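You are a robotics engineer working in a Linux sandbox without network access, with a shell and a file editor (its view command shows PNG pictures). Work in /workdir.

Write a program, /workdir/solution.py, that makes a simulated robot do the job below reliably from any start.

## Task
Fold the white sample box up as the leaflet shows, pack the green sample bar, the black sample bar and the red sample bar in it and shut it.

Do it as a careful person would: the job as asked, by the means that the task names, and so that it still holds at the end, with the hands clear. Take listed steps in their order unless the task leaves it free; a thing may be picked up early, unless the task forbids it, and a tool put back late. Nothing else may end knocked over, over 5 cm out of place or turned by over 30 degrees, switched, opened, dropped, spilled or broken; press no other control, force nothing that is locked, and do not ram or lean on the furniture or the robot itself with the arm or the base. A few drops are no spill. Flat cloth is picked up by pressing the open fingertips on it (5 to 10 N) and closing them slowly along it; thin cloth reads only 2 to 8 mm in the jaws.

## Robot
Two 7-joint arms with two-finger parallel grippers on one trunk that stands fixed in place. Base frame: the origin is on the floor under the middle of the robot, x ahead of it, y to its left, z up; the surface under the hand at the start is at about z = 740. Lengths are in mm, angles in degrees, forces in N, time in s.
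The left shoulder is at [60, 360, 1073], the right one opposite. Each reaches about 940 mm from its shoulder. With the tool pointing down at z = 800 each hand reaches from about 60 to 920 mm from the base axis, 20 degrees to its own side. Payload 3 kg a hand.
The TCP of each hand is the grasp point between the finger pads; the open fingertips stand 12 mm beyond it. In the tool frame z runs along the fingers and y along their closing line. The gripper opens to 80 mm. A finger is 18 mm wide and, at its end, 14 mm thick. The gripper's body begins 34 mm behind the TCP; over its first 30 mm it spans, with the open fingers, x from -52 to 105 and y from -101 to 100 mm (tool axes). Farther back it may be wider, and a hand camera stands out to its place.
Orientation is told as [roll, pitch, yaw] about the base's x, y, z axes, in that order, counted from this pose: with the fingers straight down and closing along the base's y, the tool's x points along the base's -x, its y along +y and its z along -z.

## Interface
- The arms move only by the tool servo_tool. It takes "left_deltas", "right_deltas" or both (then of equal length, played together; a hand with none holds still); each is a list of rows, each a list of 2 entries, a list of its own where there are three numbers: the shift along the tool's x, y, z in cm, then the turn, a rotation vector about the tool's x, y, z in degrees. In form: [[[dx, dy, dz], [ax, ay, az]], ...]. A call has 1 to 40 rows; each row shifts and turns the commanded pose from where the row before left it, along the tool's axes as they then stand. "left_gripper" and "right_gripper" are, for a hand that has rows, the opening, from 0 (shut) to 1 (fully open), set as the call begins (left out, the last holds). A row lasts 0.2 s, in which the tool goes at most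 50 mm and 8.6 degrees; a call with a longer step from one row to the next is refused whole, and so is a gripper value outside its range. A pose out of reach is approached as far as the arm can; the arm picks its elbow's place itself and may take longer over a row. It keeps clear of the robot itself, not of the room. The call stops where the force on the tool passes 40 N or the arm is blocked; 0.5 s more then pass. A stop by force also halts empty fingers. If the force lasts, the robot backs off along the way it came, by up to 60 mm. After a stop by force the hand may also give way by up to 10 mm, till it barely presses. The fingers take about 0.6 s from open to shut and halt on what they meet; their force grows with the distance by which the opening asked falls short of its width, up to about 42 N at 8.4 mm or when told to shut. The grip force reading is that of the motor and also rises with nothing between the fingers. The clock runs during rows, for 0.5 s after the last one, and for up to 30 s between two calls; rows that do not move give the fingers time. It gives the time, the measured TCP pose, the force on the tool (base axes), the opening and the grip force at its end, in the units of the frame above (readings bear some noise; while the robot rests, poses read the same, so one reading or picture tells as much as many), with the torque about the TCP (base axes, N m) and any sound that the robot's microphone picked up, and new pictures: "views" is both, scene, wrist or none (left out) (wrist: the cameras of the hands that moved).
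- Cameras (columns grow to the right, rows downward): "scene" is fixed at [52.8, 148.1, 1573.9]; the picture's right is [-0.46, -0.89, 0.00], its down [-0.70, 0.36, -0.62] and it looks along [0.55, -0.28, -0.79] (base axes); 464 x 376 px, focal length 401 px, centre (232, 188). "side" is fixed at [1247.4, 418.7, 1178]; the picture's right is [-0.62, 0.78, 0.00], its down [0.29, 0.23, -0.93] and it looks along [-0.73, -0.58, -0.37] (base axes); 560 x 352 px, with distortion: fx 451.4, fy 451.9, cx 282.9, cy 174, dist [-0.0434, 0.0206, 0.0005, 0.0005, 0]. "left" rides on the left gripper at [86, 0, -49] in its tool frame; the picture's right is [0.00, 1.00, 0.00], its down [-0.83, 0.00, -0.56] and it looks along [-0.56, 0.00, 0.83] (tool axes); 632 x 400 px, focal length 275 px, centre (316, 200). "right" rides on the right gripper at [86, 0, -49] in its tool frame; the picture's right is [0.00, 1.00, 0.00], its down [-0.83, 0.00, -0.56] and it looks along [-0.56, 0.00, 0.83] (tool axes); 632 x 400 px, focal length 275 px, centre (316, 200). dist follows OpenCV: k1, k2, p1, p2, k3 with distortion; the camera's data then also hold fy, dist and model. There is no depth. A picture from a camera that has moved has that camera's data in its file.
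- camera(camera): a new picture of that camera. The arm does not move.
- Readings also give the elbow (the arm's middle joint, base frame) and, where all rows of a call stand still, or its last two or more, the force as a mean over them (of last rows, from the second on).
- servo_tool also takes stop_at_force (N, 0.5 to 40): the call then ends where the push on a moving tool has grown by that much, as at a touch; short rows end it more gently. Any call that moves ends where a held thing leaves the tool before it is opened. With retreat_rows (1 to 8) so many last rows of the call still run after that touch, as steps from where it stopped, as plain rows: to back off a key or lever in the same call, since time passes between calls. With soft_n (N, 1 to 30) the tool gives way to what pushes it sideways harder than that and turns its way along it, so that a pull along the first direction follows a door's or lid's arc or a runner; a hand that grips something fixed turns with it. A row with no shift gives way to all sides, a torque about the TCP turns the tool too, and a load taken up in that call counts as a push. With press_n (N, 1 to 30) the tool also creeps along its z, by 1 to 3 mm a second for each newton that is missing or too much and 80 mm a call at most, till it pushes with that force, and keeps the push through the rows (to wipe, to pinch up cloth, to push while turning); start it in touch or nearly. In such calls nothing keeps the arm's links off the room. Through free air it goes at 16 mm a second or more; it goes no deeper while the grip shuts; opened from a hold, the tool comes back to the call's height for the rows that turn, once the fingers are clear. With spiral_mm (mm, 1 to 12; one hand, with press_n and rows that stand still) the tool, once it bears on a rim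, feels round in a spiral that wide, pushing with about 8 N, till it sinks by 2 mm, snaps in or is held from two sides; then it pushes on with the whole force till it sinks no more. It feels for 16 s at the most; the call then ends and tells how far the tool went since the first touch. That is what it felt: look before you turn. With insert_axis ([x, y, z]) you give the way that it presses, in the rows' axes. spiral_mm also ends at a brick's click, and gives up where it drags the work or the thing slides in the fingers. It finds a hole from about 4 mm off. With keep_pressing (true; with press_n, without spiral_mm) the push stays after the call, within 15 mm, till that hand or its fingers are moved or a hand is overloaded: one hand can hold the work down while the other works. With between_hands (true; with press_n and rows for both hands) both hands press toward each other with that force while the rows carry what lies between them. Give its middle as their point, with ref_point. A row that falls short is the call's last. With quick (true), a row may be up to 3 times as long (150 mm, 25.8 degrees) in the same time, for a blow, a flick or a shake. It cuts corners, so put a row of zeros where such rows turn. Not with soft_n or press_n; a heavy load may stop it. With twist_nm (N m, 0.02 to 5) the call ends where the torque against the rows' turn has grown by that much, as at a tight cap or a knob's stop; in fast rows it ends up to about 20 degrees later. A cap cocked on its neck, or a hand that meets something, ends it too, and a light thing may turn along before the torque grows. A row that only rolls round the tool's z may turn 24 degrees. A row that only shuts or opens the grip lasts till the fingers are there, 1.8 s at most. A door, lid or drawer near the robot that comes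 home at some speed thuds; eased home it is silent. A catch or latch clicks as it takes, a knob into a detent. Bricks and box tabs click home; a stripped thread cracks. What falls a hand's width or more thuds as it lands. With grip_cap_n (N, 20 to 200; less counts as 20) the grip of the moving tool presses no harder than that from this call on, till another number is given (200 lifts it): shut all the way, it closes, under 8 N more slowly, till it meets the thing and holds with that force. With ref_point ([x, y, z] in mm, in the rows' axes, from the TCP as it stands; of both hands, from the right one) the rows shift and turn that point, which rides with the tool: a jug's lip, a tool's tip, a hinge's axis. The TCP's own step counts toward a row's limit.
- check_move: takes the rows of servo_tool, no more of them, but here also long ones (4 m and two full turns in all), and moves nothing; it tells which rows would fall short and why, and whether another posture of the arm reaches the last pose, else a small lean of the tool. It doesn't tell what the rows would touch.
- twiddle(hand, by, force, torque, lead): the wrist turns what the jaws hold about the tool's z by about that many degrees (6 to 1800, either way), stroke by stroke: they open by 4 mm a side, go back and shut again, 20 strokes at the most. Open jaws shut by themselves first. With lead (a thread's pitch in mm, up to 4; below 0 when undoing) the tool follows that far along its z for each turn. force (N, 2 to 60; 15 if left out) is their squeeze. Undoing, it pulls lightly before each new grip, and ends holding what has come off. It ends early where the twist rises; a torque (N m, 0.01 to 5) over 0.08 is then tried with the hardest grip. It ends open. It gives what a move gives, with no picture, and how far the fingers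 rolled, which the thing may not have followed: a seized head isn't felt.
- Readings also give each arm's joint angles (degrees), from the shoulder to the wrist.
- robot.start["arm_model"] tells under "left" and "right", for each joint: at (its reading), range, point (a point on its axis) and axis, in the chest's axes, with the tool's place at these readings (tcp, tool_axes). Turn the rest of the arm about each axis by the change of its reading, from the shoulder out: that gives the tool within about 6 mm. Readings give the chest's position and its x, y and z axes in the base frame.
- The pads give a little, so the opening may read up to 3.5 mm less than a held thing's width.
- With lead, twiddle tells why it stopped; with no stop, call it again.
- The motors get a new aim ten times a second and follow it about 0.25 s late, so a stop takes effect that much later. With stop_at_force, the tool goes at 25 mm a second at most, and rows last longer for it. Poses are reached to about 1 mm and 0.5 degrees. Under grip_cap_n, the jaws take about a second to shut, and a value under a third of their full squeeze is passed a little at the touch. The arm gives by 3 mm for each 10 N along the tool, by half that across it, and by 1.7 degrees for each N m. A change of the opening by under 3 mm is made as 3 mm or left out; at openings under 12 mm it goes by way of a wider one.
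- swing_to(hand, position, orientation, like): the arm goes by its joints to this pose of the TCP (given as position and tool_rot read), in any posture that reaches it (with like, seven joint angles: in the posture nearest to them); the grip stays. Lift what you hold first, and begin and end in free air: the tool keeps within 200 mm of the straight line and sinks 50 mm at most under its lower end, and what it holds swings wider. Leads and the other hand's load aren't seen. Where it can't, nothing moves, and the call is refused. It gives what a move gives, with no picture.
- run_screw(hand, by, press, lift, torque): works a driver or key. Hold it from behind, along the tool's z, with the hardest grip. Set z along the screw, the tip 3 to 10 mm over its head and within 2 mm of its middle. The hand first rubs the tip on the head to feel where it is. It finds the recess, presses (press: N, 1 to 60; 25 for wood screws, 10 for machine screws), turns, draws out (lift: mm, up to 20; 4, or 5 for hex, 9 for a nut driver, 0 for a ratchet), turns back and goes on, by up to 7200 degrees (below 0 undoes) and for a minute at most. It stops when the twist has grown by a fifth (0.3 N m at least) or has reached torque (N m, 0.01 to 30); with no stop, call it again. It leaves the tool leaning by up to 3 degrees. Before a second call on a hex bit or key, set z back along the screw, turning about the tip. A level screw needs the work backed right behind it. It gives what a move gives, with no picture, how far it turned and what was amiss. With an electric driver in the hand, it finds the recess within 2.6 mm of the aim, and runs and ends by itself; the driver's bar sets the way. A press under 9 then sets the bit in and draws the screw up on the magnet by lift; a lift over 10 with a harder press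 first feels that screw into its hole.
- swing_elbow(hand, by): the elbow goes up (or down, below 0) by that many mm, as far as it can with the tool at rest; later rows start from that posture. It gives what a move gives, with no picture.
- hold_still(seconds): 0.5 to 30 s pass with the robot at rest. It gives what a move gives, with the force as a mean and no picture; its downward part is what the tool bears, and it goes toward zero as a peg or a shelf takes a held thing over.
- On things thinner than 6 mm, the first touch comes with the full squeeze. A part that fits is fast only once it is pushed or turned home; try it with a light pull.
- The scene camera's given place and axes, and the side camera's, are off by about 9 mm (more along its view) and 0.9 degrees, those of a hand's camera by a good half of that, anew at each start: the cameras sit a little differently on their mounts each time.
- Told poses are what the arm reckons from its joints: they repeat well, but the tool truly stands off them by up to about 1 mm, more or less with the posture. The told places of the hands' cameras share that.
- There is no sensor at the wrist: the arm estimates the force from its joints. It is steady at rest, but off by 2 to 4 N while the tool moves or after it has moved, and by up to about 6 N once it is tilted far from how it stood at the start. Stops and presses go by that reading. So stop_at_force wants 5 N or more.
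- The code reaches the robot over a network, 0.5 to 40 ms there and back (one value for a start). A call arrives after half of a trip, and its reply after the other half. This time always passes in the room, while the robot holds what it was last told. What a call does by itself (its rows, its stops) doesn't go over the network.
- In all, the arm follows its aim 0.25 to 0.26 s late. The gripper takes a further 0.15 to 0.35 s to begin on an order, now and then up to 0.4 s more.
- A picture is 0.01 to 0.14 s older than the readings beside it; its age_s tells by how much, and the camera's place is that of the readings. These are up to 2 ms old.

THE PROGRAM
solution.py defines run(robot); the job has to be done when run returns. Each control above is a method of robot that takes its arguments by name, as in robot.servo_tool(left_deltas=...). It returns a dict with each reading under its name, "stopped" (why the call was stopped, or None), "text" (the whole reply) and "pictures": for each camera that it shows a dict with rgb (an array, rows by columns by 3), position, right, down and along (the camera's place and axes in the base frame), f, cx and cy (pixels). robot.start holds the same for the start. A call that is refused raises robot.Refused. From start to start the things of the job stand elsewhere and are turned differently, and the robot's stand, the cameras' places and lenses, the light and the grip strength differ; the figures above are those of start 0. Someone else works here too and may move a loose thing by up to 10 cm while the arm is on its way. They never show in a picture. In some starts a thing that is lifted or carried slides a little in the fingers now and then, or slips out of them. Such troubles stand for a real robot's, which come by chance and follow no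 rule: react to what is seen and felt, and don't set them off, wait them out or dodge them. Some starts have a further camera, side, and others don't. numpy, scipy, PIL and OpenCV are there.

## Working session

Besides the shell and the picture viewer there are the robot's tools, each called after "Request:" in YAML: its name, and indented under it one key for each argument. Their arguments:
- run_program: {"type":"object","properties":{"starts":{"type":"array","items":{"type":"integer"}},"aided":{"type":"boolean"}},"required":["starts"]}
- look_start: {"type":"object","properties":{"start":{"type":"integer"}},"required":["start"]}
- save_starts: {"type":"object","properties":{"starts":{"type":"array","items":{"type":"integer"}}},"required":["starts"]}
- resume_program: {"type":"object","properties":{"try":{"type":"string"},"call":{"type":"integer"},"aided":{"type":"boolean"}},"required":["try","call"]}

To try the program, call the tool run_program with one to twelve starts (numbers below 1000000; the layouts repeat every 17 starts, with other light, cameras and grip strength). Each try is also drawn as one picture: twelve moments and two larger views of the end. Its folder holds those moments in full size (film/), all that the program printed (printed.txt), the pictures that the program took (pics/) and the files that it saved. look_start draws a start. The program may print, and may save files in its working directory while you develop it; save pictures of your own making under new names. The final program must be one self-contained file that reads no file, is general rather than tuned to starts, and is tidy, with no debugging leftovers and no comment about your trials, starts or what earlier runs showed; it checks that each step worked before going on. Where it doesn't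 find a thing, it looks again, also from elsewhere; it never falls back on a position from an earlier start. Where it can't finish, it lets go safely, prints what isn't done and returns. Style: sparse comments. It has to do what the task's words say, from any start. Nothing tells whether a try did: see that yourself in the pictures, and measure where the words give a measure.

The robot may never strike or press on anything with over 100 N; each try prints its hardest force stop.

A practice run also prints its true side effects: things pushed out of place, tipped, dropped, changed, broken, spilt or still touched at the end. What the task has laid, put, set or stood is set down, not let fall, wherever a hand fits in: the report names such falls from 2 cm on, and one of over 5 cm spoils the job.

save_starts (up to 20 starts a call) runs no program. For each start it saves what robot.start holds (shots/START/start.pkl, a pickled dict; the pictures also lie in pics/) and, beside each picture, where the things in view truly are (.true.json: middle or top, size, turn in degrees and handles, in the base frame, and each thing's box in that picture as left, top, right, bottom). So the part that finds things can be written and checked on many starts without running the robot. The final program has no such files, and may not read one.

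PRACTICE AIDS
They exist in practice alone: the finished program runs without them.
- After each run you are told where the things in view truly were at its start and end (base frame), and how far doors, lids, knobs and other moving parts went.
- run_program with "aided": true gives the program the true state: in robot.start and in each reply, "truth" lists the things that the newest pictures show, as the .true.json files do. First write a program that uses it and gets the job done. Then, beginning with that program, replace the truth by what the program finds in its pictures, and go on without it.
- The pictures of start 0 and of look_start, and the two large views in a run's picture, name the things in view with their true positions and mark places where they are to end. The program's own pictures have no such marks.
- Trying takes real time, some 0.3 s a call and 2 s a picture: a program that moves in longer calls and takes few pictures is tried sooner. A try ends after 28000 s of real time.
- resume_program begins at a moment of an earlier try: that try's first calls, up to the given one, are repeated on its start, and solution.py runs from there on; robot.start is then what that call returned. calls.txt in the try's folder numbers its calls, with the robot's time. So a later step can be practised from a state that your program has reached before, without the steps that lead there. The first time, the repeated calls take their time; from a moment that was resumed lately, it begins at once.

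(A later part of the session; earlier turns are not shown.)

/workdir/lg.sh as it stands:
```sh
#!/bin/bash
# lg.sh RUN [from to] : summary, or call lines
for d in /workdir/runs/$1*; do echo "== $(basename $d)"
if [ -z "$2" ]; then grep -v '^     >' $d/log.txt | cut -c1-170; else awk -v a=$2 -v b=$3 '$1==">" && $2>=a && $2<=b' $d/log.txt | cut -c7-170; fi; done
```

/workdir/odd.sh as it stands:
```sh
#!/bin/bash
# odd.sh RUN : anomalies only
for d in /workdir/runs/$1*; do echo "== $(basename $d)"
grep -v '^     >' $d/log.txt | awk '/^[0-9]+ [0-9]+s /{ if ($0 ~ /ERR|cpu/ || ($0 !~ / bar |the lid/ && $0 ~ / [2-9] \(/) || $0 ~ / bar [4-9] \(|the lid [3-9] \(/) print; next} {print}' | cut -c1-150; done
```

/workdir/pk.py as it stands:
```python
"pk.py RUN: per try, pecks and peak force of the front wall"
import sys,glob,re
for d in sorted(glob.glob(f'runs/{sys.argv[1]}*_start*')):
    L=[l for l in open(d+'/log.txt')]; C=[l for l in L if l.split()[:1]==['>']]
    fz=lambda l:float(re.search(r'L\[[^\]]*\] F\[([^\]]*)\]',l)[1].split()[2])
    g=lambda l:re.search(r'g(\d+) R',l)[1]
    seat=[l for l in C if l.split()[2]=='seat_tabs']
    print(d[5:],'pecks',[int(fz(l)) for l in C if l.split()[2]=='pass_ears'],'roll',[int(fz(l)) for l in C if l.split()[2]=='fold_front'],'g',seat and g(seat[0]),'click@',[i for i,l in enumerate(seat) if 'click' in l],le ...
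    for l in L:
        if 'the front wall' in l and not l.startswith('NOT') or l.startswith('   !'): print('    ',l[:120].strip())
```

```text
truly, parts that move: white sample box right back ear turns from 90 (shut) to 0 (open) degrees: 0 at the start, -3.3 to 156.1 on the way, 91.6 at the end; white sample box right side turns from 90 (shut) to 0 (open) degrees: 0 at the start, 0 to 136 on the way, 89.4 at the end; white sample box right front ear turns from 90 (shut) to 0 (open) degrees: -0 at the start, -3.4 to 142.3 on the way, 89.5 at the end; white sample box right lid wing turns from 90 (shut) to 0 (open) degrees: 0 at the start, -0.4 to 92.8 on the way, 87.4 at the end; white sample box left side turns from 90 (shut) to 0 (open) degrees: 0 at the start, 0 to 138.6 on the way, 89.4 at the end; white sample box left back ear turns from 90 (shut) to 0 (open) degrees: 0 at the start, -8.9 to 157.8 on the way, 92.2 at the end; white sample box left front ear turns from 90 (shut) to 0 (open) degrees: -0 at the start, -9 to 139.8 on the way, 89.5 at the end; white sample box back wall turns from 90 (shut) to 0 (open) degrees: -0 at the start, -1 to 90.7 on the way, 90.4 at the end
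DONE 949

start 103: the program ran to its end; ended at 985 s after 450 calls; force stops 0; side effects: none; picture: runs/099_start103/film.png
truly, at the start (base frame, mm): white sample box middle [611.0, -184.0, 741.0], turned 89.0 degrees; green sample bar middle [806.0, -3.0, 749.0], turned 75.0 degrees; white sample box inside top [609.0, -184.0, 743.0], turned 89.0 degrees; black sample bar middle [852.0, -123.0, 749.0], turned -3.0 degrees; red sample bar middle [846.0, -342.0, 749.0], turned 179.0 degrees; sample box leaflet middle [564.0, -428.0, 873.0], turned 173.0 degrees; white sample box left back ear middle [511.0, -300.0, 741.0], turned to 0.0 degrees (shut 90.0, open 0.0); white sample box left side middle [609.0, -302.0, 741.0], turned to 0.0 degrees (shut 90.0, open 0.0); white sample box left lid wing middle [415.0, -288.0, 741.0], turned to 0.0 degrees (shut 90.0, open 0.0); white sample box back wall middle [513.0, -182.0, 741.0], turned to -0.0 degrees (shut 90.0, open 0.0); white sample box left front ear middle [709.0, -304.0, 741.0], turned to -0.0 degrees (shut 90.0, open 0.0); white sample box lid middle [420.0, -180.0, 741.0], turned to 0.0 degrees (shut 90.0, open 0.0); white sample box right side middle [613.0, -66.0, 741.0], turned to 0.0 degrees (shut 90.0, open 0.0); white sample box right back ear middle [516.0, -64.0, 741.0], turned to 0.0 degrees (shut 90.0, open 0.0); white sample box right front ear middle [714.0, -68.0, 741.0], turned to -0.0 degrees (shut 90.0, open 0.0); white sample box lid flap middle [331.0, -178.0, 741.0], turned to 0.0 degrees (shut 90.0, open 0.0)
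truly, at the end (base frame, mm): white sample box middle [550.0, -37.0, 741.0], turned 87.0 degrees; green sample bar middle [549.0, 23.0, 752.0], turned 87.0 degrees; white sample box inside top [548.0, -36.0, 743.0], turned 87.0 degrees; black sample bar middle [544.0, -99.0, 752.0], turned 87.0 degrees; red sample bar middle [547.0, -36.0, 752.0], turned -93.0 degrees; white sample box wall top middle [623.0, -41.0, 785.0], turned to 89.1 degrees (shut 90.0, open 0.0); white sample box right lid wing middle [553.0, 56.0, 765.0], turned to 87.4 degrees (shut 90.0, open 0.0); white sample box left front ear middle [619.0, -110.0, 763.0], turned to 89.5 degrees (shut 90.0, open 0.0); white sample box right side middle [556.0, 60.0, 763.0], turned to 89.4 degrees (shut 90.0, open 0.0); white sample box left lid wing middle [542.0, -129.0, 765.0], turned to 87.4 degrees (shut 90.0, open 0.0); white sample box left side middle [544.0, -133.0, 763.0], turned to 89.4 degrees (shut 90.0, open 0.0); white sample box right front ear middle [627.0, 29.0, 763.0], turned to 89.5 degrees (shut 90.0, open 0.0); white sample box lid middle [545.0, -36.0, 781.0], turned to 92.2 degrees (shut 90.0, open 0.0); white sample box inner wall middle [619.0, -41.0, 764.0], turned to 89.9 degrees (shut 90.0, open 0.0); white sample box front wall middle [626.0, -41.0, 763.0], turned to 89.3 degrees (shut 90.0, open 0.0); white sample box right back ear middle [481.0, 40.0, 763.0], turned to 90.1 degrees (shut 90.0, open 0.0)
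truly, parts that move: white sample box left back ear turns from 90 (shut) to 0 (open) degrees: 0 at the start, -6.2 to 154.7 on the way, 90.3 at the end; white sample box left side turns from 90 (shut) to 0 (open) degrees: 0 at the start, 0 to 137.3 on the way, 89.4 at the end; white sample box left lid wing turns from 90 (shut) to 0 (open) degrees: 0 at the start, 0 to 90.3 on the way, 87.4 at the end; white sample box back wall turns from 90 (shut) to 0 (open) degrees: -0 at the start, -0.9 to 90.6 on the way, 90.4 at the end; white sample box left front ear turns from 90 (shut) to 0 (open) degrees: -0 at the start, -6.2 to 142.8 on the way, 89.5 at the end; white sample box lid turns from 90 (shut) to 0 (open) degrees: 0 at the start, -0.4 to 92.2 on the way, 92.2 at the end; white sample box right side turns from 90 (shut) to 0 (open) degrees: 0 at the start, -0.3 to 138.6 on the way, 89.4 at the end; white sample box right back ear turns from 90 (shut) to 0 (open) degrees: 0 at the start, -8.9 to 154.5 on the way, 90.1 at the end
DONE 984

start 104: the program ran to its end; ended at 1040 s after 489 calls; force stops 2, the hardest at 45 N; side effects: none; picture: runs/099_start104/film.png
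truly, at the start (base frame, mm): white sample box middle [540.0, -101.0, 741.0], turned 83.0 degrees; green sample bar middle [797.0, -16.0, 749.0], turned 24.0 degrees; white sample box inside top [539.0, -101.0, 743.0], turned 83.0 degrees; black sample bar middle [808.0, -171.0, 749.0], turned 154.0 degrees; red sample bar middle [790.0, -282.0, 749.0], turned 138.0 degrees; white sample box left side middle [527.0, -218.0, 741.0], turned to 0.0 degrees (shut 90.0, open 0.0); white sample box left back ear middle [430.0, -207.0, 741.0], turned to 0.0 degrees (shut 90.0, open 0.0); sample box leaflet middle [523.0, -491.0, 873.0], turned 172.0 degrees; white sample box left front ear middle [626.0, -230.0, 741.0], turned to -0.0 degrees (shut 90.0, open 0.0); white sample box left lid wing middle [335.0, -186.0, 741.0], turned to 0.0 degrees (shut 90.0, open 0.0); white sample box back wall middle [443.0, -90.0, 741.0], turned to -0.0 degrees (shut 90.0, open 0.0); white sample box front wall middle [638.0, -113.0, 741.0], turned to -0.0 degrees (shut 90.0, open 0.0); white sample box lid middle [350.0, -79.0, 741.0], turned to 0.0 degrees (shut 90.0, open 0.0); white sample box right side middle [554.0, 16.0, 741.0], turned to 0.0 degrees (shut 90.0, open 0.0); white sample box right front ear middle [654.0, 4.0, 741.0], turned to -0.0 degrees (shut 90.0, open 0.0); white sample box wall top middle [663.0, -115.0, 741.0], turned to -0.0 degrees (shut 90.0, open 0.0)
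truly, at the end (base frame, mm): green sample bar middle [549.0, 18.0, 752.0], turned 89.0 degrees; white sample box inside top [550.0, -43.0, 743.0], turned 89.0 degrees; black sample bar middle [545.0, -104.0, 752.0], turned -91.0 degrees; red sample bar middle [548.0, -44.0, 752.0], turned -91.0 degrees; white sample box right lid wing middle [550.0, 50.0, 765.0], turned to 87.4 degrees (shut 90.0, open 0.0); white sample box wall top middle [625.0, -44.0, 785.0], turned to 89.8 degrees (shut 90.0, open 0.0); white sample box right side middle [553.0, 54.0, 763.0], turned to 89.4 degrees (shut 90.0, open 0.0); white sample box left lid wing middle [548.0, -135.0, 765.0], turned to 87.4 degrees (shut 90.0, open 0.0); white sample box left side middle [551.0, -139.0, 763.0], turned to 89.4 degrees (shut 90.0, open 0.0); white sample box lid middle [547.0, -43.0, 781.0], turned to 92.2 degrees (shut 90.0, open 0.0); white sample box inner wall middle [621.0, -44.0, 763.0], turned to 89.3 degrees (shut 90.0, open 0.0); white sample box front wall middle [629.0, -44.0, 763.0], turned to 89.3 degrees (shut 90.0, open 0.0); white sample box right back ear middle [480.0, 30.0, 763.0], turned to 90.9 degrees (shut 90.0, open 0.0); white sample box lid flap middle [614.0, -44.0, 761.0], turned to 100.2 degrees (shut 90.0, open 0.0); white sample box back wall middle [475.0, -42.0, 763.0], turned to 90.4 degrees (shut 90.0, open 0.0); sample box leaflet middle [523.0, -491.0, 873.0], turned 172.0 degrees
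truly, parts that move: white sample box left side turns from 90 (shut) to 0 (open) degrees: 0 at the start, 0 to 136.3 on the way, 89.4 at the end; white sample box left back ear turns from 90 (shut) to 0 (open) degrees: 0 at the start, -4 to 155.9 on the way, 91.4 at the end; white sample box left front ear turns from 90 (shut) to 0 (open) degrees: -0 at the start, -4 to 139.3 on the way, 89.5 at the end; white sample box left lid wing turns from 90 (shut) to 0 (open) degrees: 0 at the start, 0 to 91.5 on the way, 87.4 at the end; white sample box back wall turns from 90 (shut) to 0 (open) degrees: -0 at the start, -1.2 to 90.7 on the way, 90.4 at the end; white sample box front wall turns from 90 (shut) to 0 (open) degrees: -0 at the start, -0.4 to 90.6 on the way, 89.3 at the end; white sample box lid turns from 90 (shut) to 0 (open) degrees: 0 at the start, -0.4 to 92.3 on the way, 92.2 at the end; white sample box right side turns from 90 (shut) to 0 (open) degrees: 0 at the start, -0.2 to 137.2 on the way, 89.4 at the end
DONE 1040

start 105: the program ran to its end; ended at 917 s after 429 calls; force stops 0; side effects: none; picture: runs/099_start105/film.png
truly, at the start (base frame, mm): white sample box middle [585.0, -228.0, 741.0], turned 55.0 degrees; green sample bar middle [790.0, -54.0, 749.0], turned -70.0 degrees; white sample box inside top [583.0, -227.0, 743.0], turned 55.0 degrees; black sample bar middle [812.0, -158.0, 749.0], turned 30.0 degrees; red sample bar middle [776.0, -380.0, 749.0], turned 96.0 degrees; sample box leaflet middle [499.0, -542.0, 873.0], turned 178.0 degrees; white sample box left front ear middle [599.0, -382.0, 741.0], turned to -0.0 degrees (shut 90.0, open 0.0); white sample box left side middle [517.0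, -325.0, 741.0], turned to 0.0 degrees (shut 90.0, open 0.0); white sample box right back ear middle [572.0, -76.0, 741.0], turned to 0.0 degrees (shut 90.0, open 0.0); white sample box right side middle [652.0, -131.0, 741.0], turned to 0.0 degrees (shut 90.0, open 0.0); white sample box right lid wing middle [487.0, -28.0, 741.0], turned to 0.0 degrees (shut 90.0, open 0.0); white sample box front wall middle [665.0, -284.0, 741.0], turned to -0.0 degrees (shut 90.0, open 0.0); white sample box left back ear middle [437.0, -269.0, 741.0], turned to 0.0 degrees (shut 90.0, open 0.0); white sample box wall top middle [686.0, -299.0, 741.0], turned to -0.0 degrees (shut 90.0, open 0.0); white sample box inner wall middle [706.0, -313.0, 741.0], turned to 0.0 degrees (shut 90.0, open 0.0); white sample box right front ear middle [734.0, -189.0, 741.0], turned to -0.0 degrees (shut 90.0, open 0.0)
truly, at the end (base frame, mm): white sample box middle [550.0, -91.0, 741.0], turned 90.0 degrees; green sample bar middle [546.0, -31.0, 752.0], turned -90.0 degrees; white sample box inside top [548.0, -91.0, 743.0], turned 90.0 degrees; black sample bar middle [545.0, -153.0, 752.0], turned 89.0 degrees; red sample bar middle [547.0, -91.0, 752.0], turned 90.0 degrees; white sample box wall top middle [624.0, -92.0, 785.0], turned to 89.3 degrees (shut 90.0, open 0.0); white sample box left lid wing middle [547.0, -184.0, 765.0], turned to 87.4 degrees (shut 90.0, open 0.0); white sample box right lid wing middle [548.0, 1.0, 765.0], turned to 87.4 degrees (shut 90.0, open 0.0); white sample box left side middle [550.0, -188.0, 763.0], turned to 89.5 degrees (shut 90.0, open 0.0); white sample box right side middle [551.0, 5.0, 763.0], turned to 89.5 degrees (shut 90.0, open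 0.0); white sample box left front ear middle [623.0, -161.0, 763.0], turned to 89.5 degrees (shut 90.0, open 0.0); white sample box right front ear middle [624.0, -22.0, 763.0], turned to 89.5 degrees (shut 90.0, open 0.0); white sample box lid middle [545.0, -91.0, 781.0], turned to 92.2 degrees (shut 90.0, open 0.0); white sample box inner wall middle [620.0, -92.0, 763.0], turned to 89.8 degrees (shut 90.0, open 0.0); white sample box front wall middle [627.0, -92.0, 763.0], turned to 89.3 degrees (shut 90.0, open 0.0); white sample box left back ear middle [477.0, -163.0, 763.0], turned to 92.0 degrees (shut 90.0, open 0.0)
truly, parts that move: white sample box left front ear turns from 90 (shut) to 0 (open) degrees: -0 at the start, -6.4 to 138 on the way, 89.5 at the end; white sample box left side turns from 90 (shut) to 0 (open) degrees: 0 at the start, 0 to 137.5 on the way, 89.5 at the end; white sample box right back ear turns from 90 (shut) to 0 (open) degrees: 0 at the start, -2.3 to 156 on the way, 91.3 at the end; white sample box right side turns from 90 (shut) to 0 (open) degrees: 0 at the start, -0.2 to 135.5 on the way, 89.5 at the end; white sample box right lid wing turns from 90 (shut) to 0 (open) degrees: 0 at the start, -2.6 to 89 on the way, 87.4 at the end; white sample box front wall turns from 90 (shut) to 0 (open) degrees: -0 at the start, -0.2 to 90.6 on the way, 89.3 at the end; white sample box left back ear turns from 90 (shut) to 0 (open) degrees: 0 at the start, -6.4 to 158 on the way, 92 at the end; white sample box wall top turns from 90 (shut) to 0 (open) degrees: -0 at the start, -0.1 to 97.9 on the way, 89.3 at the end
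DONE 917

start 106: the program ran to its end; ended at 994 s after 461 calls; force stops 0; side effects: none; picture: runs/099_start106/film.png
truly, at the start (base frame, mm): white sample box middle [609.0, -185.0, 741.0], turned 126.0 degrees; green sample bar middle [834.0, -71.0, 749.0], turned -156.0 degrees; white sample box inside top [608.0, -186.0, 743.0], turned 126.0 degrees; black sample bar middle [893.0, -207.0, 749.0], turned 179.0 degrees; red sample bar middle [830.0, -381.0, 749.0], turned 98.0 degrees; white sample box lid middle [454.0, -296.0, 741.0], turned to 0.0 degrees (shut 90.0, open 0.0); white sample box lid flap middle [382.0, -348.0, 741.0], turned to 0.0 degrees (shut 90.0, open 0.0); white sample box left lid wing middle [515.0, -386.0, 741.0], turned to 0.0 degrees (shut 90.0, open 0.0); white sample box right lid wing middle [388.0, -210.0, 741.0], turned to 0.0 degrees (shut 90.0, open 0.0); white sample box back wall middle [529.0, -242.0, 741.0], turned to -0.0 degrees (shut 90.0, open 0.0); white sample box left back ear middle [599.0, -338.0, 741.0], turned to 0.0 degrees (shut 90.0, open 0.0); white sample box right back ear middle [461.0, -146.0, 741.0], turned to 0.0 degrees (shut 90.0, open 0.0); white sample box right side middle [540.0, -89.0, 741.0], turned to 0.0 degrees (shut 90.0, open 0.0); white sample box right front ear middle [622.0, -31.0, 741.0], turned to -0.0 degrees (shut 90.0, open 0.0); white sample box left side middle [678.0, -281.0, 741.0], turned to 0.0 degrees (shut 90.0, open 0.0); sample box leaflet middle [622.0, -567.0, 873.0], turned -176.0 degrees
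truly, at the end (base frame, mm): white sample box middle [549.0, -99.0, 741.0], turned 91.0 degrees; green sample bar middle [544.0, -32.0, 752.0], turned -93.0 degrees; white sample box inside top [547.0, -99.0, 743.0], turned 91.0 degrees; black sample bar middle [544.0, -159.0, 752.0], turned -89.0 degrees; red sample bar middle [545.0, -97.0, 752.0], turned 91.0 degrees; white sample box left lid wing middle [547.0, -192.0, 765.0], turned to 87.4 degrees (shut 90.0, open 0.0); white sample box wall top middle [622.0, -99.0, 785.0], turned to 88.4 degrees (shut 90.0, open 0.0); white sample box left side middle [550.0, -196.0, 763.0], turned to 89.4 degrees (shut 90.0, open 0.0); white sample box right lid wing middle [545.0, -7.0, 765.0], turned to 87.4 degrees (shut 90.0, open 0.0); white sample box right side middle [548.0, -3.0, 763.0], turned to 89.5 degrees (shut 90.0, open 0.0); white sample box left front ear middle [623.0, -168.0, 763.0], turned to 89.5 degrees (shut 90.0, open 0.0); white sample box right front ear middle [621.0, -29.0, 763.0], turned to 89.5 degrees (shut 90.0, open 0.0); white sample box lid middle [544.0, -99.0, 781.0], turned to 92.2 degrees (shut 90.0, open 0.0); white sample box inner wall middle [618.0, -99.0, 764.0], turned to 90.7 degrees (shut 90.0, open 0.0); white sample box left back ear middle [476.0, -172.0, 763.0], turned to 89.8 degrees (shut 90.0, open 0.0); white sample box front wall middle [625.0, -99.0, 763.0], turned to 89.3 degrees (shut 90.0, open 0.0)
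truly, parts that move: white sample box lid turns from 90 (shut) to 0 (open) degrees: 0 at the start, -0.2 to 92.3 on the way, 92.2 at the end; white sample box lid flap turns from 90 (shut) to 0 (open) degrees: 0 at the start, 0 to 170.3 on the way, 100.1 at the end; white sample box left lid wing turns from 90 (shut) to 0 (open) degrees: 0 at the start, 0 to 90.7 on the way, 87.4 at the end; white sample box right lid wing turns from 90 (shut) to 0 (open) degrees: 0 at the start, -0.3 to 91.1 on the way, 87.4 at the end; white sample box back wall turns from 90 (shut) to 0 (open) degrees: -0 at the start, -1 to 90.6 on the way, 90.4 at the end; white sample box left back ear turns from 90 (shut) to 0 (open) degrees: 0 at the start, -10.4 to 151.8 on the way, 89.8 at the end; white sample box right back ear turns from 90 (shut) to 0 (open) degrees: 0 at the start, -4.1 to 157.4 on the way, 91.9 at the end; white sample box right side turns from 90 (shut) to 0 (open) degrees: 0 at the start, -1.5 to 136.4 on the way, 89.5 at the end
DONE 994

start 107: the program ran to its end; ended at 953 s after 440 calls; force stops 0; side effects: none; picture: runs/099_start107/film.png
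truly, at the start (base frame, mm): white sample box middle [585.0, -51.0, 741.0], turned 110.0 degrees; green sample bar middle [780.0, 52.0, 749.0], turned -121.0 degrees; white sample box inside top [584.0, -51.0, 743.0], turned 110.0 degrees; black sample bar middle [825.0, -107.0, 749.0], turned -32.0 degrees; red sample bar middle [835.0, -339.0, 749.0], turned 161.0 degrees; sample box leaflet middle [540.0, -414.0, 873.0], turned 173.0 degrees; white sample box right front ear middle [639.0, 94.0, 741.0], turned to -0.0 degrees (shut 90.0, open 0.0); white sample box left back ear middle [534.0, -195.0, 741.0], turned to 0.0 degrees (shut 90.0, open 0.0); white sample box left lid wing middle [440.0, -219.0, 741.0], turned to 0.0 degrees (shut 90.0, open 0.0); white sample box left side middle [626.0, -162.0, 741.0], turned to 0.0 degrees (shut 90.0, open 0.0); white sample box right side middle [545.0, 60.0, 741.0], turned to 0.0 degrees (shut 90.0, open 0.0); white sample box inner wall middle [724.0, 0.0, 741.0], turned to 0.0 degrees (shut 90.0, open 0.0); white sample box wall top middle [701.0, -9.0, 741.0], turned to -0.0 degrees (shut 90.0, open 0.0); white sample box front wall middle [678.0, -17.0, 741.0], turned to -0.0 degrees (shut 90.0, open 0.0); white sample box left front ear middle [720.0, -127.0, 741.0], turned to -0.0 degrees (shut 90.0, open 0.0); white sample box lid middle [406.0, -117.0, 741.0], turned to 0.0 degrees (shut 90.0, open 0.0)
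truly, at the end (base frame, mm): white sample box middle [549.0, 7.0, 741.0], turned 90.0 degrees; green sample bar middle [544.0, 67.0, 752.0], turned -90.0 degrees; white sample box inside top [547.0, 7.0, 743.0], turned 90.0 degrees; black sample bar middle [545.0, -54.0, 752.0], turned 90.0 degrees; red sample bar middle [543.0, 6.0, 752.0], turned -90.0 degrees; white sample box wall top middle [622.0, 7.0, 785.0], turned to 90.2 degrees (shut 90.0, open 0.0); white sample box left lid wing middle [546.0, -86.0, 765.0], turned to 87.4 degrees (shut 90.0, open 0.0); white sample box right lid wing middle [546.0, 100.0, 765.0], turned to 87.4 degrees (shut 90.0, open 0.0); white sample box left side middle [549.0, -90.0, 763.0], turned to 89.4 degrees (shut 90.0, open 0.0); white sample box right side middle [549.0, 104.0, 763.0], turned to 89.4 degrees (shut 90.0, open 0.0); white sample box left front ear middle [622.0, -62.0, 763.0], turned to 89.5 degrees (shut 90.0, open 0.0); white sample box right front ear middle [622.0, 77.0, 763.0], turned to 89.5 degrees (shut 90.0, open 0.0); white sample box lid middle [544.0, 7.0, 781.0], turned to 92.3 degrees (shut 90.0, open 0.0); white sample box inner wall middle [619.0, 7.0, 763.0], turned to 88.9 degrees (shut 90.0, open 0.0); white sample box front wall middle [626.0, 7.0, 763.0], turned to 89.3 degrees (shut 90.0, open 0.0); white sample box left back ear middle [476.0, -65.0, 763.0], turned to 89.8 degrees (shut 90.0, open 0.0)
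truly, parts that move: white sample box right front ear turns from 90 (shut) to 0 (open) degrees: -0 at the start, -11.3 to 139.8 on the way, 89.5 at the end; white sample box left back ear turns from 90 (shut) to 0 (open) degrees: 0 at the start, -7.3 to 153.9 on the way, 89.8 at the end; white sample box left lid wing turns from 90 (shut) to 0 (open) degrees: 0 at the start, 0 to 90.9 on the way, 87.4 at the end; white sample box left side turns from 90 (shut) to 0 (open) degrees: 0 at the start, 0 to 137.9 on the way, 89.4 at the end; white sample box right side turns from 90 (shut) to 0 (open) degrees: 0 at the start, -1.5 to 139.7 on the way, 89.4 at the end; white sample box inner wall turns from 90 (shut) to 0 (open) degrees: 0 at the start, 0 to 108.3 on the way, 88.9 at the end; white sample box wall top turns from 90 (shut) to 0 (open) degrees: -0 at the start, -0 to 97.5 on the way, 90.2 at the end; white sample box front wall turns from 90 (shut) to 0 (open) degrees: -0 at the start, -1.1 to 93.4 on the way, 89.3 at the end
DONE 953

start 108: the program ran to its end; ended at 948 s after 440 calls; force stops 0; side effects: none; picture: runs/099_start108/film.png
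truly, at the start (base frame, mm): white sample box middle [590.0, -40.0, 741.0], turned 125.0 degrees; green sample bar middle [863.0, 33.0, 749.0], turned -101.0 degrees; white sample box inside top [589.0, -41.0, 743.0], turned 125.0 degrees; black sample bar middle [887.0, -113.0, 749.0], turned 163.0 degrees; red sample bar middle [851.0, -226.0, 749.0], turned -13.0 degrees; sample box leaflet middle [572.0, -399.0, 873.0], turned -174.0 degrees; white sample box left lid wing middle [494.0, -240.0, 741.0], turned to 0.0 degrees (shut 90.0, open 0.0); white sample box right front ear middle [603.0, 115.0, 741.0], turned to -0.0 degrees (shut 90.0, open 0.0); white sample box left back ear middle [579.0, -192.0, 741.0], turned to 0.0 degrees (shut 90.0, open 0.0); white sample box lid middle [434.0, -151.0, 741.0], turned to 0.0 degrees (shut 90.0, open 0.0); white sample box lid flap middle [362.0, -202.0, 741.0], turned to 0.0 degrees (shut 90.0, open 0.0); white sample box inner wall middle [710.0, 46.0, 741.0], turned to 0.0 degrees (shut 90.0, open 0.0); white sample box right side middle [522.0, 57.0, 741.0], turned to 0.0 degrees (shut 90.0, open 0.0); white sample box wall top middle [690.0, 32.0, 741.0], turned to -0.0 degrees (shut 90.0, open 0.0); white sample box back wall middle [510.0, -97.0, 741.0], turned to -0.0 degrees (shut 90.0, open 0.0); white sample box front wall middle [670.0, 17.0, 741.0], turned to -0.0 degrees (shut 90.0, open 0.0)
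truly, at the end (base frame, mm): white sample box middle [548.0, 60.0, 741.0], turned 90.0 degrees; green sample bar middle [544.0, 119.0, 752.0], turned -89.0 degrees; white sample box inside top [546.0, 60.0, 743.0], turned 90.0 degrees; black sample bar middle [547.0, -2.0, 752.0], turned -90.0 degrees; red sample bar middle [545.0, 60.0, 752.0], turned 90.0 degrees; white sample box wall top middle [621.0, 60.0, 785.0], turned to 88.9 degrees (shut 90.0, open 0.0); white sample box left lid wing middle [545.0, -33.0, 765.0], turned to 87.4 degrees (shut 90.0, open 0.0); white sample box right lid wing middle [545.0, 153.0, 765.0], turned to 87.4 degrees (shut 90.0, open 0.0); white sample box left side middle [548.0, -37.0, 763.0], turned to 89.4 degrees (shut 90.0, open 0.0); white sample box right side middle [547.0, 157.0, 763.0], turned to 89.4 degrees (shut 90.0, open 0.0); white sample box left front ear middle [621.0, -10.0, 763.0], turned to 89.5 degrees (shut 90.0, open 0.0); white sample box right front ear middle [621.0, 130.0, 763.0], turned to 89.5 degrees (shut 90.0, open 0.0); white sample box lid middle [543.0, 60.0, 781.0], turned to 92.1 degrees (shut 90.0, open 0.0); white sample box inner wall middle [617.0, 60.0, 764.0], turned to 90.1 degrees (shut 90.0, open 0.0); white sample box front wall middle [624.0, 60.0, 763.0], turned to 89.3 degrees (shut 90.0, open 0.0); white sample box lid flap middle [610.0, 60.0, 762.0], turned to 100.4 degrees (shut 90.0, open 0.0)
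truly, parts that move: white sample box left lid wing turns from 90 (shut) to 0 (open) degrees: 0 at the start, 0 to 91.8 on the way, 87.4 at the end; white sample box right front ear turns from 90 (shut) to 0 (open) degrees: -0 at the start, -2.1 to 138.5 on the way, 89.5 at the end; white sample box left back ear turns from 90 (shut) to 0 (open) degrees: 0 at the start, -7.7 to 154.7 on the way, 90.2 at the end; white sample box lid turns from 90 (shut) to 0 (open) degrees: 0 at the start, -0.1 to 92.1 on the way, 92.1 at the end; white sample box lid flap turns from 90 (shut) to 0 (open) degrees: 0 at the start, 0 to 170.6 on the way, 100.4 at the end; white sample box inner wall turns from 90 (shut) to 0 (open) degrees: 0 at the start, 0 to 108 on the way, 90.1 at the end; white sample box right side turns from 90 (shut) to 0 (open) degrees: 0 at the start, -0.1 to 135.4 on the way, 89.4 at the end; white sample box wall top turns from 90 (shut) to 0 (open) degrees: -0 at the start, -0.1 to 97.5 on the way, 88.9 at the end
DONE 948

start 109: the program ran to its end; ended at 1103 s after 507 calls; force stops 0; side effects: none; picture: runs/099_start109/film.png
truly, at the start (base frame, mm): white sample box middle [616.0, -84.0, 742.0], turned 77.0 degrees; green sample bar middle [857.0, 57.0, 749.0], turned 177.0 degrees; white sample box inside top [615.0, -84.0, 743.0], turned 77.0 degrees; black sample bar middle [883.0, -52.0, 749.0], turned 169.0 degrees; red sample bar middle [895.0, -209.0, 749.0], turned -14.0 degrees; sample box leaflet middle [622.0, -346.0, 873.0], turned -173.0 degrees; white sample box left back ear middle [495.0, -178.0, 741.0], turned to 0.0 degrees (shut 90.0, open 0.0); white sample box left side middle [590.0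, -200.0, 742.0], turned to 0.0 degrees (shut 90.0, open 0.0); white sample box right side middle [642.0, 31.0, 742.0], turned to 0.0 degrees (shut 90.0, open 0.0); white sample box left lid wing middle [403.0, -147.0, 742.0], turned to 0.0 degrees (shut 90.0, open 0.0); white sample box right back ear middle [547.0, 52.0, 741.0], turned to 0.0 degrees (shut 90.0, open 0.0); white sample box right front ear middle [740.0, 9.0, 742.0], turned to -0.0 degrees (shut 90.0, open 0.0); white sample box left front ear middle [688.0, -221.0, 742.0], turned to -0.0 degrees (shut 90.0, open 0.0); white sample box back wall middle [520.0, -63.0, 741.0], turned to 0.0 degrees (shut 90.0, open 0.0); white sample box lid middle [430.0, -42.0, 742.0], turned to 0.0 degrees (shut 90.0, open 0.0); white sample box right lid wing middle [451.0, 64.0, 742.0], turned to 0.0 degrees (shut 90.0, open 0.0)
truly, at the end (base frame, mm): white sample box middle [550.0, 55.0, 741.0], turned 91.0 degrees; green sample bar middle [545.0, 116.0, 752.0], turned 91.0 degrees; white sample box inside top [549.0, 55.0, 743.0], turned 91.0 degrees; black sample bar middle [549.0, -5.0, 752.0], turned 91.0 degrees; red sample bar middle [542.0, 54.0, 752.0], turned 90.0 degrees; white sample box left lid wing middle [549.0, -38.0, 765.0], turned to 87.4 degrees (shut 90.0, open 0.0); white sample box wall top middle [624.0, 55.0, 785.0], turned to 89.2 degrees (shut 90.0, open 0.0); white sample box right lid wing middle [547.0, 147.0, 765.0], turned to 87.4 degrees (shut 90.0, open 0.0); white sample box left side middle [551.0, -42.0, 763.0], turned to 89.5 degrees (shut 90.0, open 0.0); white sample box right side middle [549.0, 151.0, 763.0], turned to 89.5 degrees (shut 90.0, open 0.0); white sample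 box left front ear middle [624.0, -14.0, 763.0], turned to 89.5 degrees (shut 90.0, open 0.0); white sample box right front ear middle [623.0, 125.0, 763.0], turned to 89.5 degrees (shut 90.0, open 0.0); white sample box lid middle [546.0, 55.0, 781.0], turned to 92.2 degrees (shut 90.0, open 0.0); white sample box inner wall middle [620.0, 55.0, 764.0], turned to 89.8 degrees (shut 90.0, open 0.0); white sample box left back ear middle [479.0, -18.0, 763.0], turned to 91.9 degrees (shut 90.0, open 0.0); white sample box front wall middle [627.0, 55.0, 763.0], turned to 89.3 degrees (shut 90.0, open 0.0)
truly, parts that move: white sample box left back ear turns from 90 (shut) to 0 (open) degrees: 0 at the start, -3.8 to 157 on the way, 91.9 at the end; white sample box left side turns from 90 (shut) to 0 (open) degrees: 0 at the start, 0 to 136.2 on the way, 89.5 at the end; white sample box right side turns from 90 (shut) to 0 (open) degrees: 0 at the start, -1.1 to 138.3 on the way, 89.5 at the end; white sample box left lid wing turns from 90 (shut) to 0 (open) degrees: 0 at the start, 0 to 88.2 on the way, 87.4 at the end; white sample box right back ear turns from 90 (shut) to 0 (open) degrees: 0 at the start, -8.3 to 158.8 on the way, 92.5 at the end; white sample box right front ear turns from 90 (shut) to 0 (open) degrees: -0 at the start, -8.3 to 139.8 on the way, 89.5 at the end; white sample box left front ear turns from 90 (shut) to 0 (open) degrees: -0 at the start, -3.8 to 138.6 on the way, 89.5 at the end; white sample box back wall turns from 90 (shut) to 0 (open) degrees: 0 at the start, -0.5 to 90.7 on the way, 90.5 at the end
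DONE 1103
```

```bash
cd /workdir; ./odd.sh 099 | grep -v "held thing left"; python pk.py 099 | grep pecks
```

```text
== 099_start100
   ! 323 stopped in row 8 (left hand): the force on the tool passed its limit a
      left [808.  38. 772.] [  18.   66.    8.   66.  -11.   31. -175.] [-0.  0. -0.] [-3.  1. -0.]
      right [ 516. -243. 1082.] [ 10. -14.   4. 132.   1.  61. -76.] [-1.  2.  1.] [-2. -0.  0.]
415 914s the lid 1 (550,7,0) bw=88 lid=76 w+=87 w-=87 ERR lf-21 w++9 
432 949s the lid 2 (550,7,0) wt=90 iw=89 lid=92 ERR lf-35 
DONE 949
== 099_start101
packing the red bar: no bar under the finger
packing the red bar: the bar has moved
413 893s the red bar 4 (544,57,0)   
446 958s the lid 2 (550,55,0) wt=89 iw=90 lid=92 lf=65 ERR w+-10 w--8 
DONE 958
== 099_start102
408 882s the red bar 4 (545,7,0)   
424 913s the lid 1 (550,7,1) bw=88 lid=76 w+=87 w-=87 ERR lf-19 w-+9 
441 949s the lid 2 (550,6,1) wt=89 iw=90 lid=92 ERR lf-34 w+-10 w--10 
DONE 949
== 099_start103
packing the black bar: no bar under the finger
   bar error 419 black [-0.  8. -3.  0.] [544.0, -102.0, 752.0] 0
450 984s the lid 2 (550,-37,-4) wt=89 iw=90 lid=92 ERR w+-9 w--8 
DONE 984
== 099_start104
   ! 267 stopped in row 14 (left hand): the force on the tool passed its limit 
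      left [387.  81. 778.] [ 52.  20.  -9. 149.  13.  12.  30.] [-0.  1.  1.] [-2.  0. -1.]
      right [424. -92. 759.] [  29.   27.    4.  134.   29.   35. -117.] [-2.  0.  5.] [ 0. -0.  1.]
folding up a wing: stopped in row 14 (left hand): the force on the tool passed its limit at 45 N (the readings are from after the stop); the commanded
   ? 272 ['left hand out of reach, approached as far as the arm can: row 1 (row 1: the arm would meet the other arm; short by 14.0 mm and 0.0 degrees)
302 670s up a wing 2 (588,-50,-1) w+=50  
   ! 364 stopped in row 9 (right hand): the force on the tool passed its limit 
      left [ 516.  207. 1082.] [ 22. -12.  -3. 130.  -1.  62. -71.] [-1. -1.  2.] [ 1.  1. -1.]
      right [793. -17. 772.] [  19.   65.    8.   66.  -12.   32. -174.] [-0. -1. -0.] [ 0. -0. -0.]
packing the red bar: stopped in row 2 (right hand): the force on the tool changed by as much as was asked; the commanded pose now lies on the row's li
packing the red bar: the bar has moved
442 945s the red bar 4 (546,-42,-0)   
457 974s the red bar 5 (546,-42,-0)   
473 1006s the lid 1 (551,-43,-1) bw=90 lid=76 w+=87 w-=87 ERR lf-22 
489 1040s the lid 2 (552,-43,-1) wt=90 iw=89 lid=92 ERR lf-34 w+-10 
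DONE 1040
== 099_start105
429 917s the lid 2 (550,-91,-0) wt=89 iw=90 lid=92 lf=65 ERR w+-9 
DONE 917
== 099_start106
   ? 28 ['left hand out of reach, approached as far as the arm can: row 6 (row 6: the arm would meet the other arm; short by 23.0 mm and 1.0 degrees)'
folding up a side: out of reach
430 930s the red bar 4 (545,-100,1)   
446 961s the lid 1 (548,-99,1) bw=88 lid=77 w+=87 w-=87 ERR lf-21 
   ! 448 stopped in row 2 (right hand): the force on the tool changed by as muc
461 994s the lid 2 (549,-99,1) wt=88 iw=91 lid=92 lf=65 ERR w+-9 
DONE 994
== 099_start107
423 917s the lid 1 (548,7,0) bw=88 lid=76 w+=87 w-=87 ERR lf-21 
440 953s the lid 2 (549,7,0) wt=90 iw=89 lid=92 lf=66 ERR w--9 
DONE 953
== 099_start108
424 913s the lid 1 (547,60,0) bw=88 lid=76 w+=87 w-=87 ERR lf-22 
440 948s the lid 2 (548,60,0) wt=89 iw=90 lid=92 ERR lf-34 w+-10 w--9 
DONE 948
== 099_start109
rolling over the front wall: the double wall is not between the fingers
180 408s the front wall 1 (502,54,0) wt=8 iw=-1  cpu37
238 537s the front wall 2 (505,54,0) fw=89 wt=81 iw=98 s+=89 fe+=90 s-=89 fe-=90  
packing the black bar: no bar under the finger
491 1070s the lid 1 (550,55,1) bw=89 lid=76 w+=87 w-=87 ERR lf-20 w-+9 
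507 1103s the lid 2 (550,55,0) wt=89 iw=90 lid=92 lf=65 ERR w+-9 w--8 
DONE 1103
099_start100 pecks [1, 5, 8, 7, 12, 17, -2, 4, 4, 6, 8] roll [3, 4, 7, 7, 2, 3, 0, 6] g 14 click@ [10] 18
099_start101 pecks [3, 7, 9, 9, 15, 2, 6, 5, 10, 10] roll [5, 6, 6, 8, 7, 3, 1, 1, 8] g 9 click@ [6] 15
099_start102 pecks [6, 10, 10, 15, 3, 9, 10, 14, 14] roll [5, 8, 11, 9, 5, 2, 2, 2] g 9 click@ [7] 14
099_start103 pecks [2, 5, 8, 10, 17, 0, 6, 6, 11, 10] roll [4, 0, 4, 9, 7, 4, 0, 3, 4] g 9 click@ [6] 14
099_start104 pecks [2, 6, 8, 15, 0, 6, 9, 9, 7] roll [4, 2, 4, 19, 34, 30, 30, 30, 32] g 15 click@ [9] 18
099_start105 pecks [3, 7, 8, 10, 15, 1, 4, 6, 9, 9] roll [3, 1, 6, 8, 7, 2, 3, 3, 3] g 9 click@ [10] 16
099_start106 pecks [0, 3, 4, 6, 12, 16, 0, 6, 5, 8, 8] roll [4, 1, 5, 5, 2, 0, -1, -2, 2] g 16 click@ [9] 17
099_start107 pecks [-1, 5, 6, 8, 13, 12] roll [3, 2, 4, 6, 4, 3, 0, 3, 2] g 9 click@ [6] 15
099_start108 pecks [4, 7, 9, 12, 21, 3, 8, 8, 12, 12] roll [6, 2, 5, 8, 7, 4, 1, 0, 3] g 9 click@ [7] 15
099_start109 pecks [2, 1, 2, 2, 2, 3, 2, 6, 15, 2, 7, 7, 7, 11] roll [0, 0, 1, 1, 0, 0, 0, 0, 5, 8, 17, 8, 4, 2, 1, 5] g 0 click@ [13] 21
```

View /workdir/runs/099_start104/film.png

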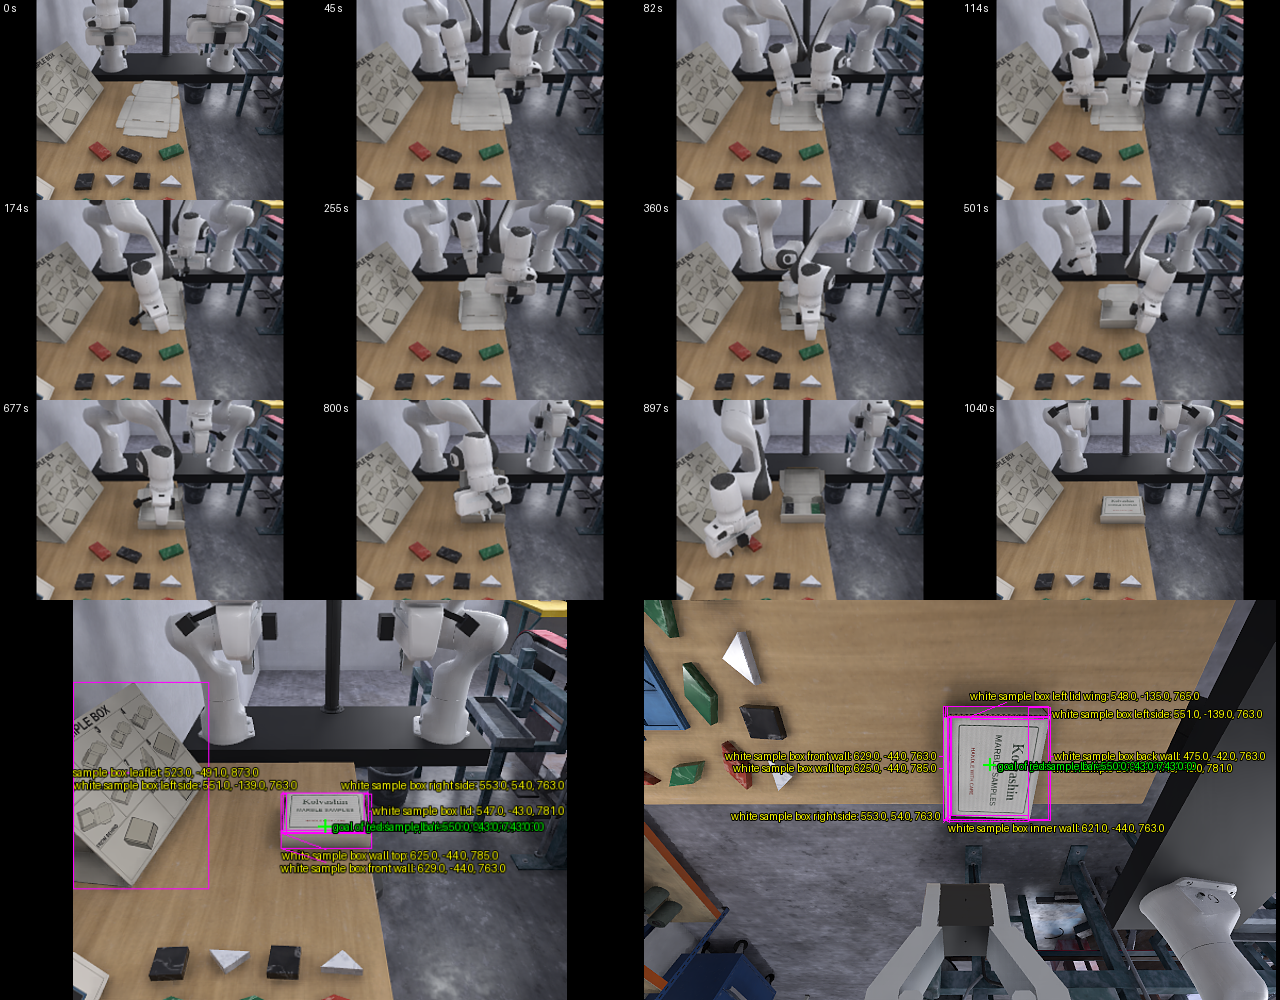

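```bash
cd /workdir && f(){ ./lg.sh 099_start$1 $2 $3 | sed 's/\. / /g; s/\.\]/]/g' | cut -c1-130; }; f 100 319 326; f 104 360 367; f 104 258 272; f 104 140 162 | sed 's/ R\[[^g]*g[0-9]*//'; for s in 101 103 109; do grep -B4 -A0 "no bar under" runs/099_start$s/log.txt | sed 's/\. / /g; s/\.\]/]/g' | cut -c1-130; done
```

```text
== 099_start100
 319 hover L[218 51 125] F[ 0 -1 -1] g0 R[ -31 -249 330] F[-1 2 2] g34
 321 slide_bar L[265 29 50] F[ 2 -0 2] g0 R[ -31 -249 330] F[-1 2 1] g34
 322 slide_bar L[265 29 28] F[-0 0 1] g0 R[ -31 -249 330] F[-0 2 1] g34
 325 slide_bar L[265 29 21] F[-0 0 -0] g10 R[ -31 -249 330] F[-1 3 1] g34
 326 slide_bar L[207 30 19] F[ 2 -1 2] g0 R[ -31 -249 330] F[-1 2 1] g34
== 099_start104
 360 hover L[-33 250 330] F[-1 -2 1] g0 R[205 10 127] F[-2 -1 2] g0
 362 slide_bar L[-33 250 330] F[-1 -1 3] g0 R[250 30 51] F[-1 1 1] g0
 363 slide_bar L[-33 250 330] F[-1 -1 3] g0 R[249 30 29] F[-0 1 2] g0
 366 slide_bar L[-33 250 330] F[-1 -1 2] g0 R[249 30 21] F[-0 -1 -0] g0
 367 slide_bar L[-33 250 330] F[-1 -2 2] g0 R[202 8 18] F[0 0 5] g0
== 099_start104
 258 lift_edge L[-205 146 44] F[-0 -0 0] g0 R[-168 -44 6] F[-8 -3 22] g0
 259 lift_edge L[-205 146 4] F[-1 -1 -0] g0 R[-168 -44 6] F[-7 -3 21] g0
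 260 lift_edge L[-205 146 -1] F[-2 -3 0] g0 R[-168 -44 6] F[-7 -3 21] g0
 261 lift_edge L[-204 142 -0] F[-2 0 0] g0 R[-167 -44 6] F[-6 -3 21] g0
 262 lift_edge L[-205 140 -1] F[-1 3 1] g0 R[-167 -44 6] F[-6 -3 21] g0
 263 lift_edge L[-205 140 -0] F[-1 8 1] g0 R[-167 -44 6] F[-6 -3 21] g0
 264 lift_edge L[-205 139 -1] F[-1 11 2] g0 R[-167 -44 6] F[-5 -4 21] g0
 265 lift_edge L[-205 138 -1] F[-2 12 2] g0 R[-166 -44 6] F[-4 -5 21] g0
 266 lift_edge L[-205 138 -1] F[-5 12 3] g0 R[-166 -44 6] F[-4 -6 21] g0
 269 fold_over L[-205 124 27] F[-0 1 1] g1 R[-165 -45 8] F[-2 0 5] g0
 270 let_go L[-205 124 27] F[-0 1 1] g11 R[-165 -45 8] F[-2 -0 5] g0
 271 let_go L[-205 124 77] F[-1 -3 -0] g11 R[-165 -45 8] F[-2 -1 5] g0
 272 let_go L[-205 124 87] F[-0 -1 1] g11 R[-165 -45 8] F[-1 -1 5] g0
== 099_start104
 140 lift_edge L[187 22 43] F[ 0 0 -0] g0
 141 lift_edge L[187 23 4] F[-2 -1 2] g0
 142 lift_edge L[187 23 0] F[-4 -0 6] g0
 143 lift_edge L[184 23 1] F[ 2 -1 5] g0
 144 lift_edge L[182 23 1] F[ 2 -0 5] g0
 145 lift_edge L[180 24 1] F[ 4 -1 7] g0
 146 lift_edge L[179 24 1] F[10 -2 5] g0
 147 lift_edge L[178 24 1] F[13 -1 4] g0
 148 lift_edge L[178 24 1] F[13 0 6] g0
 149 lift_edge L[178 25 1] F[15 -1 5] g0
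 150 lift_front L[116 25 68] F[3 1 1] g0
 151 lift_front L[123 23 67] F[ 1 0 -0] g45
 152 lift_front L[72 23 48] F[ 1 -4 4] g46
 153 pass_ears L[61 23 47] F[ 4 -1 2] g46
 154 pass_ears L[67 23 48] F[-1 -0 6] g37
 155 pass_ears L[66 23 36] F[-2 -1 8] g37
 156 pass_ears L[67 23 35] F[-3 1 15] g38
 157 pass_ears L[63 23 46] F[ 2 -1 0] g35
 158 pass_ears L[63 23 36] F[-0 -1 6] g35
 159 pass_ears L[63 23 33] F[-0 0 9] g35
 160 pass_ears L[63 23 30] F[-1 2 9] g35
 161 pass_ears L[64 23 26] F[0 0 7] g35
 162 lift_front L[63 23 24] F[-2 -2 5] g35
     > 375 hover L[-31 250 331] F[ 1 -1 1] g0 R[ 210 -306 132] F[2 0 0] g0
     > 377 slide_bar L[-31 250 331] F[ 1 -1 2] g0 R[ 228 -305 49] F[2 2 2] g0
     > 378 slide_bar L[-31 250 331] F[ 1 -1 2] g0 R[ 227 -306 27] F[2 1 1] g0
     > 379 slide_bar L[-31 250 331] F[ 1 -1 2] g0 R[ 227 -305 11] F[2 0 2] g0
packing the red bar: no bar under the finger
     > 350 hover L[-32 249 330] F[-1 1 -0] g0 R[253 -94 125] F[1 1 2] g0
     > 352 slide_bar L[-32 249 330] F[-0 0 0] g0 R[307 -76 52] F[1 1 2] g0
     > 353 slide_bar L[-32 249 330] F[-0 0 0] g0 R[307 -76 30] F[1 1 3] g0
     > 354 slide_bar L[-32 249 330] F[-0 0 0] g0 R[307 -76 14] F[-0 2 2] g0
packing the black bar: no bar under the finger
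     > 404 hover L[-26 250 330] F[ 0 -0 -0] g47 R[ 259 -140 107] F[ 2 -1 -0] g0
     > 406 slide_bar L[-26 250 330] F[ 0 -1 -1] g47 R[ 336 -113 53] F[ 1 -1 -0] g0
     > 407 slide_bar L[-26 250 330] F[ 0 -1 -1] g47 R[ 336 -113 31] F[ 3 -1 0] g0
     > 408 slide_bar L[-26 250 330] F[ 0 -1 -1] g47 R[ 336 -113 15] F[ 2 -1 -2] g0
packing the black bar: no bar under the finger
```

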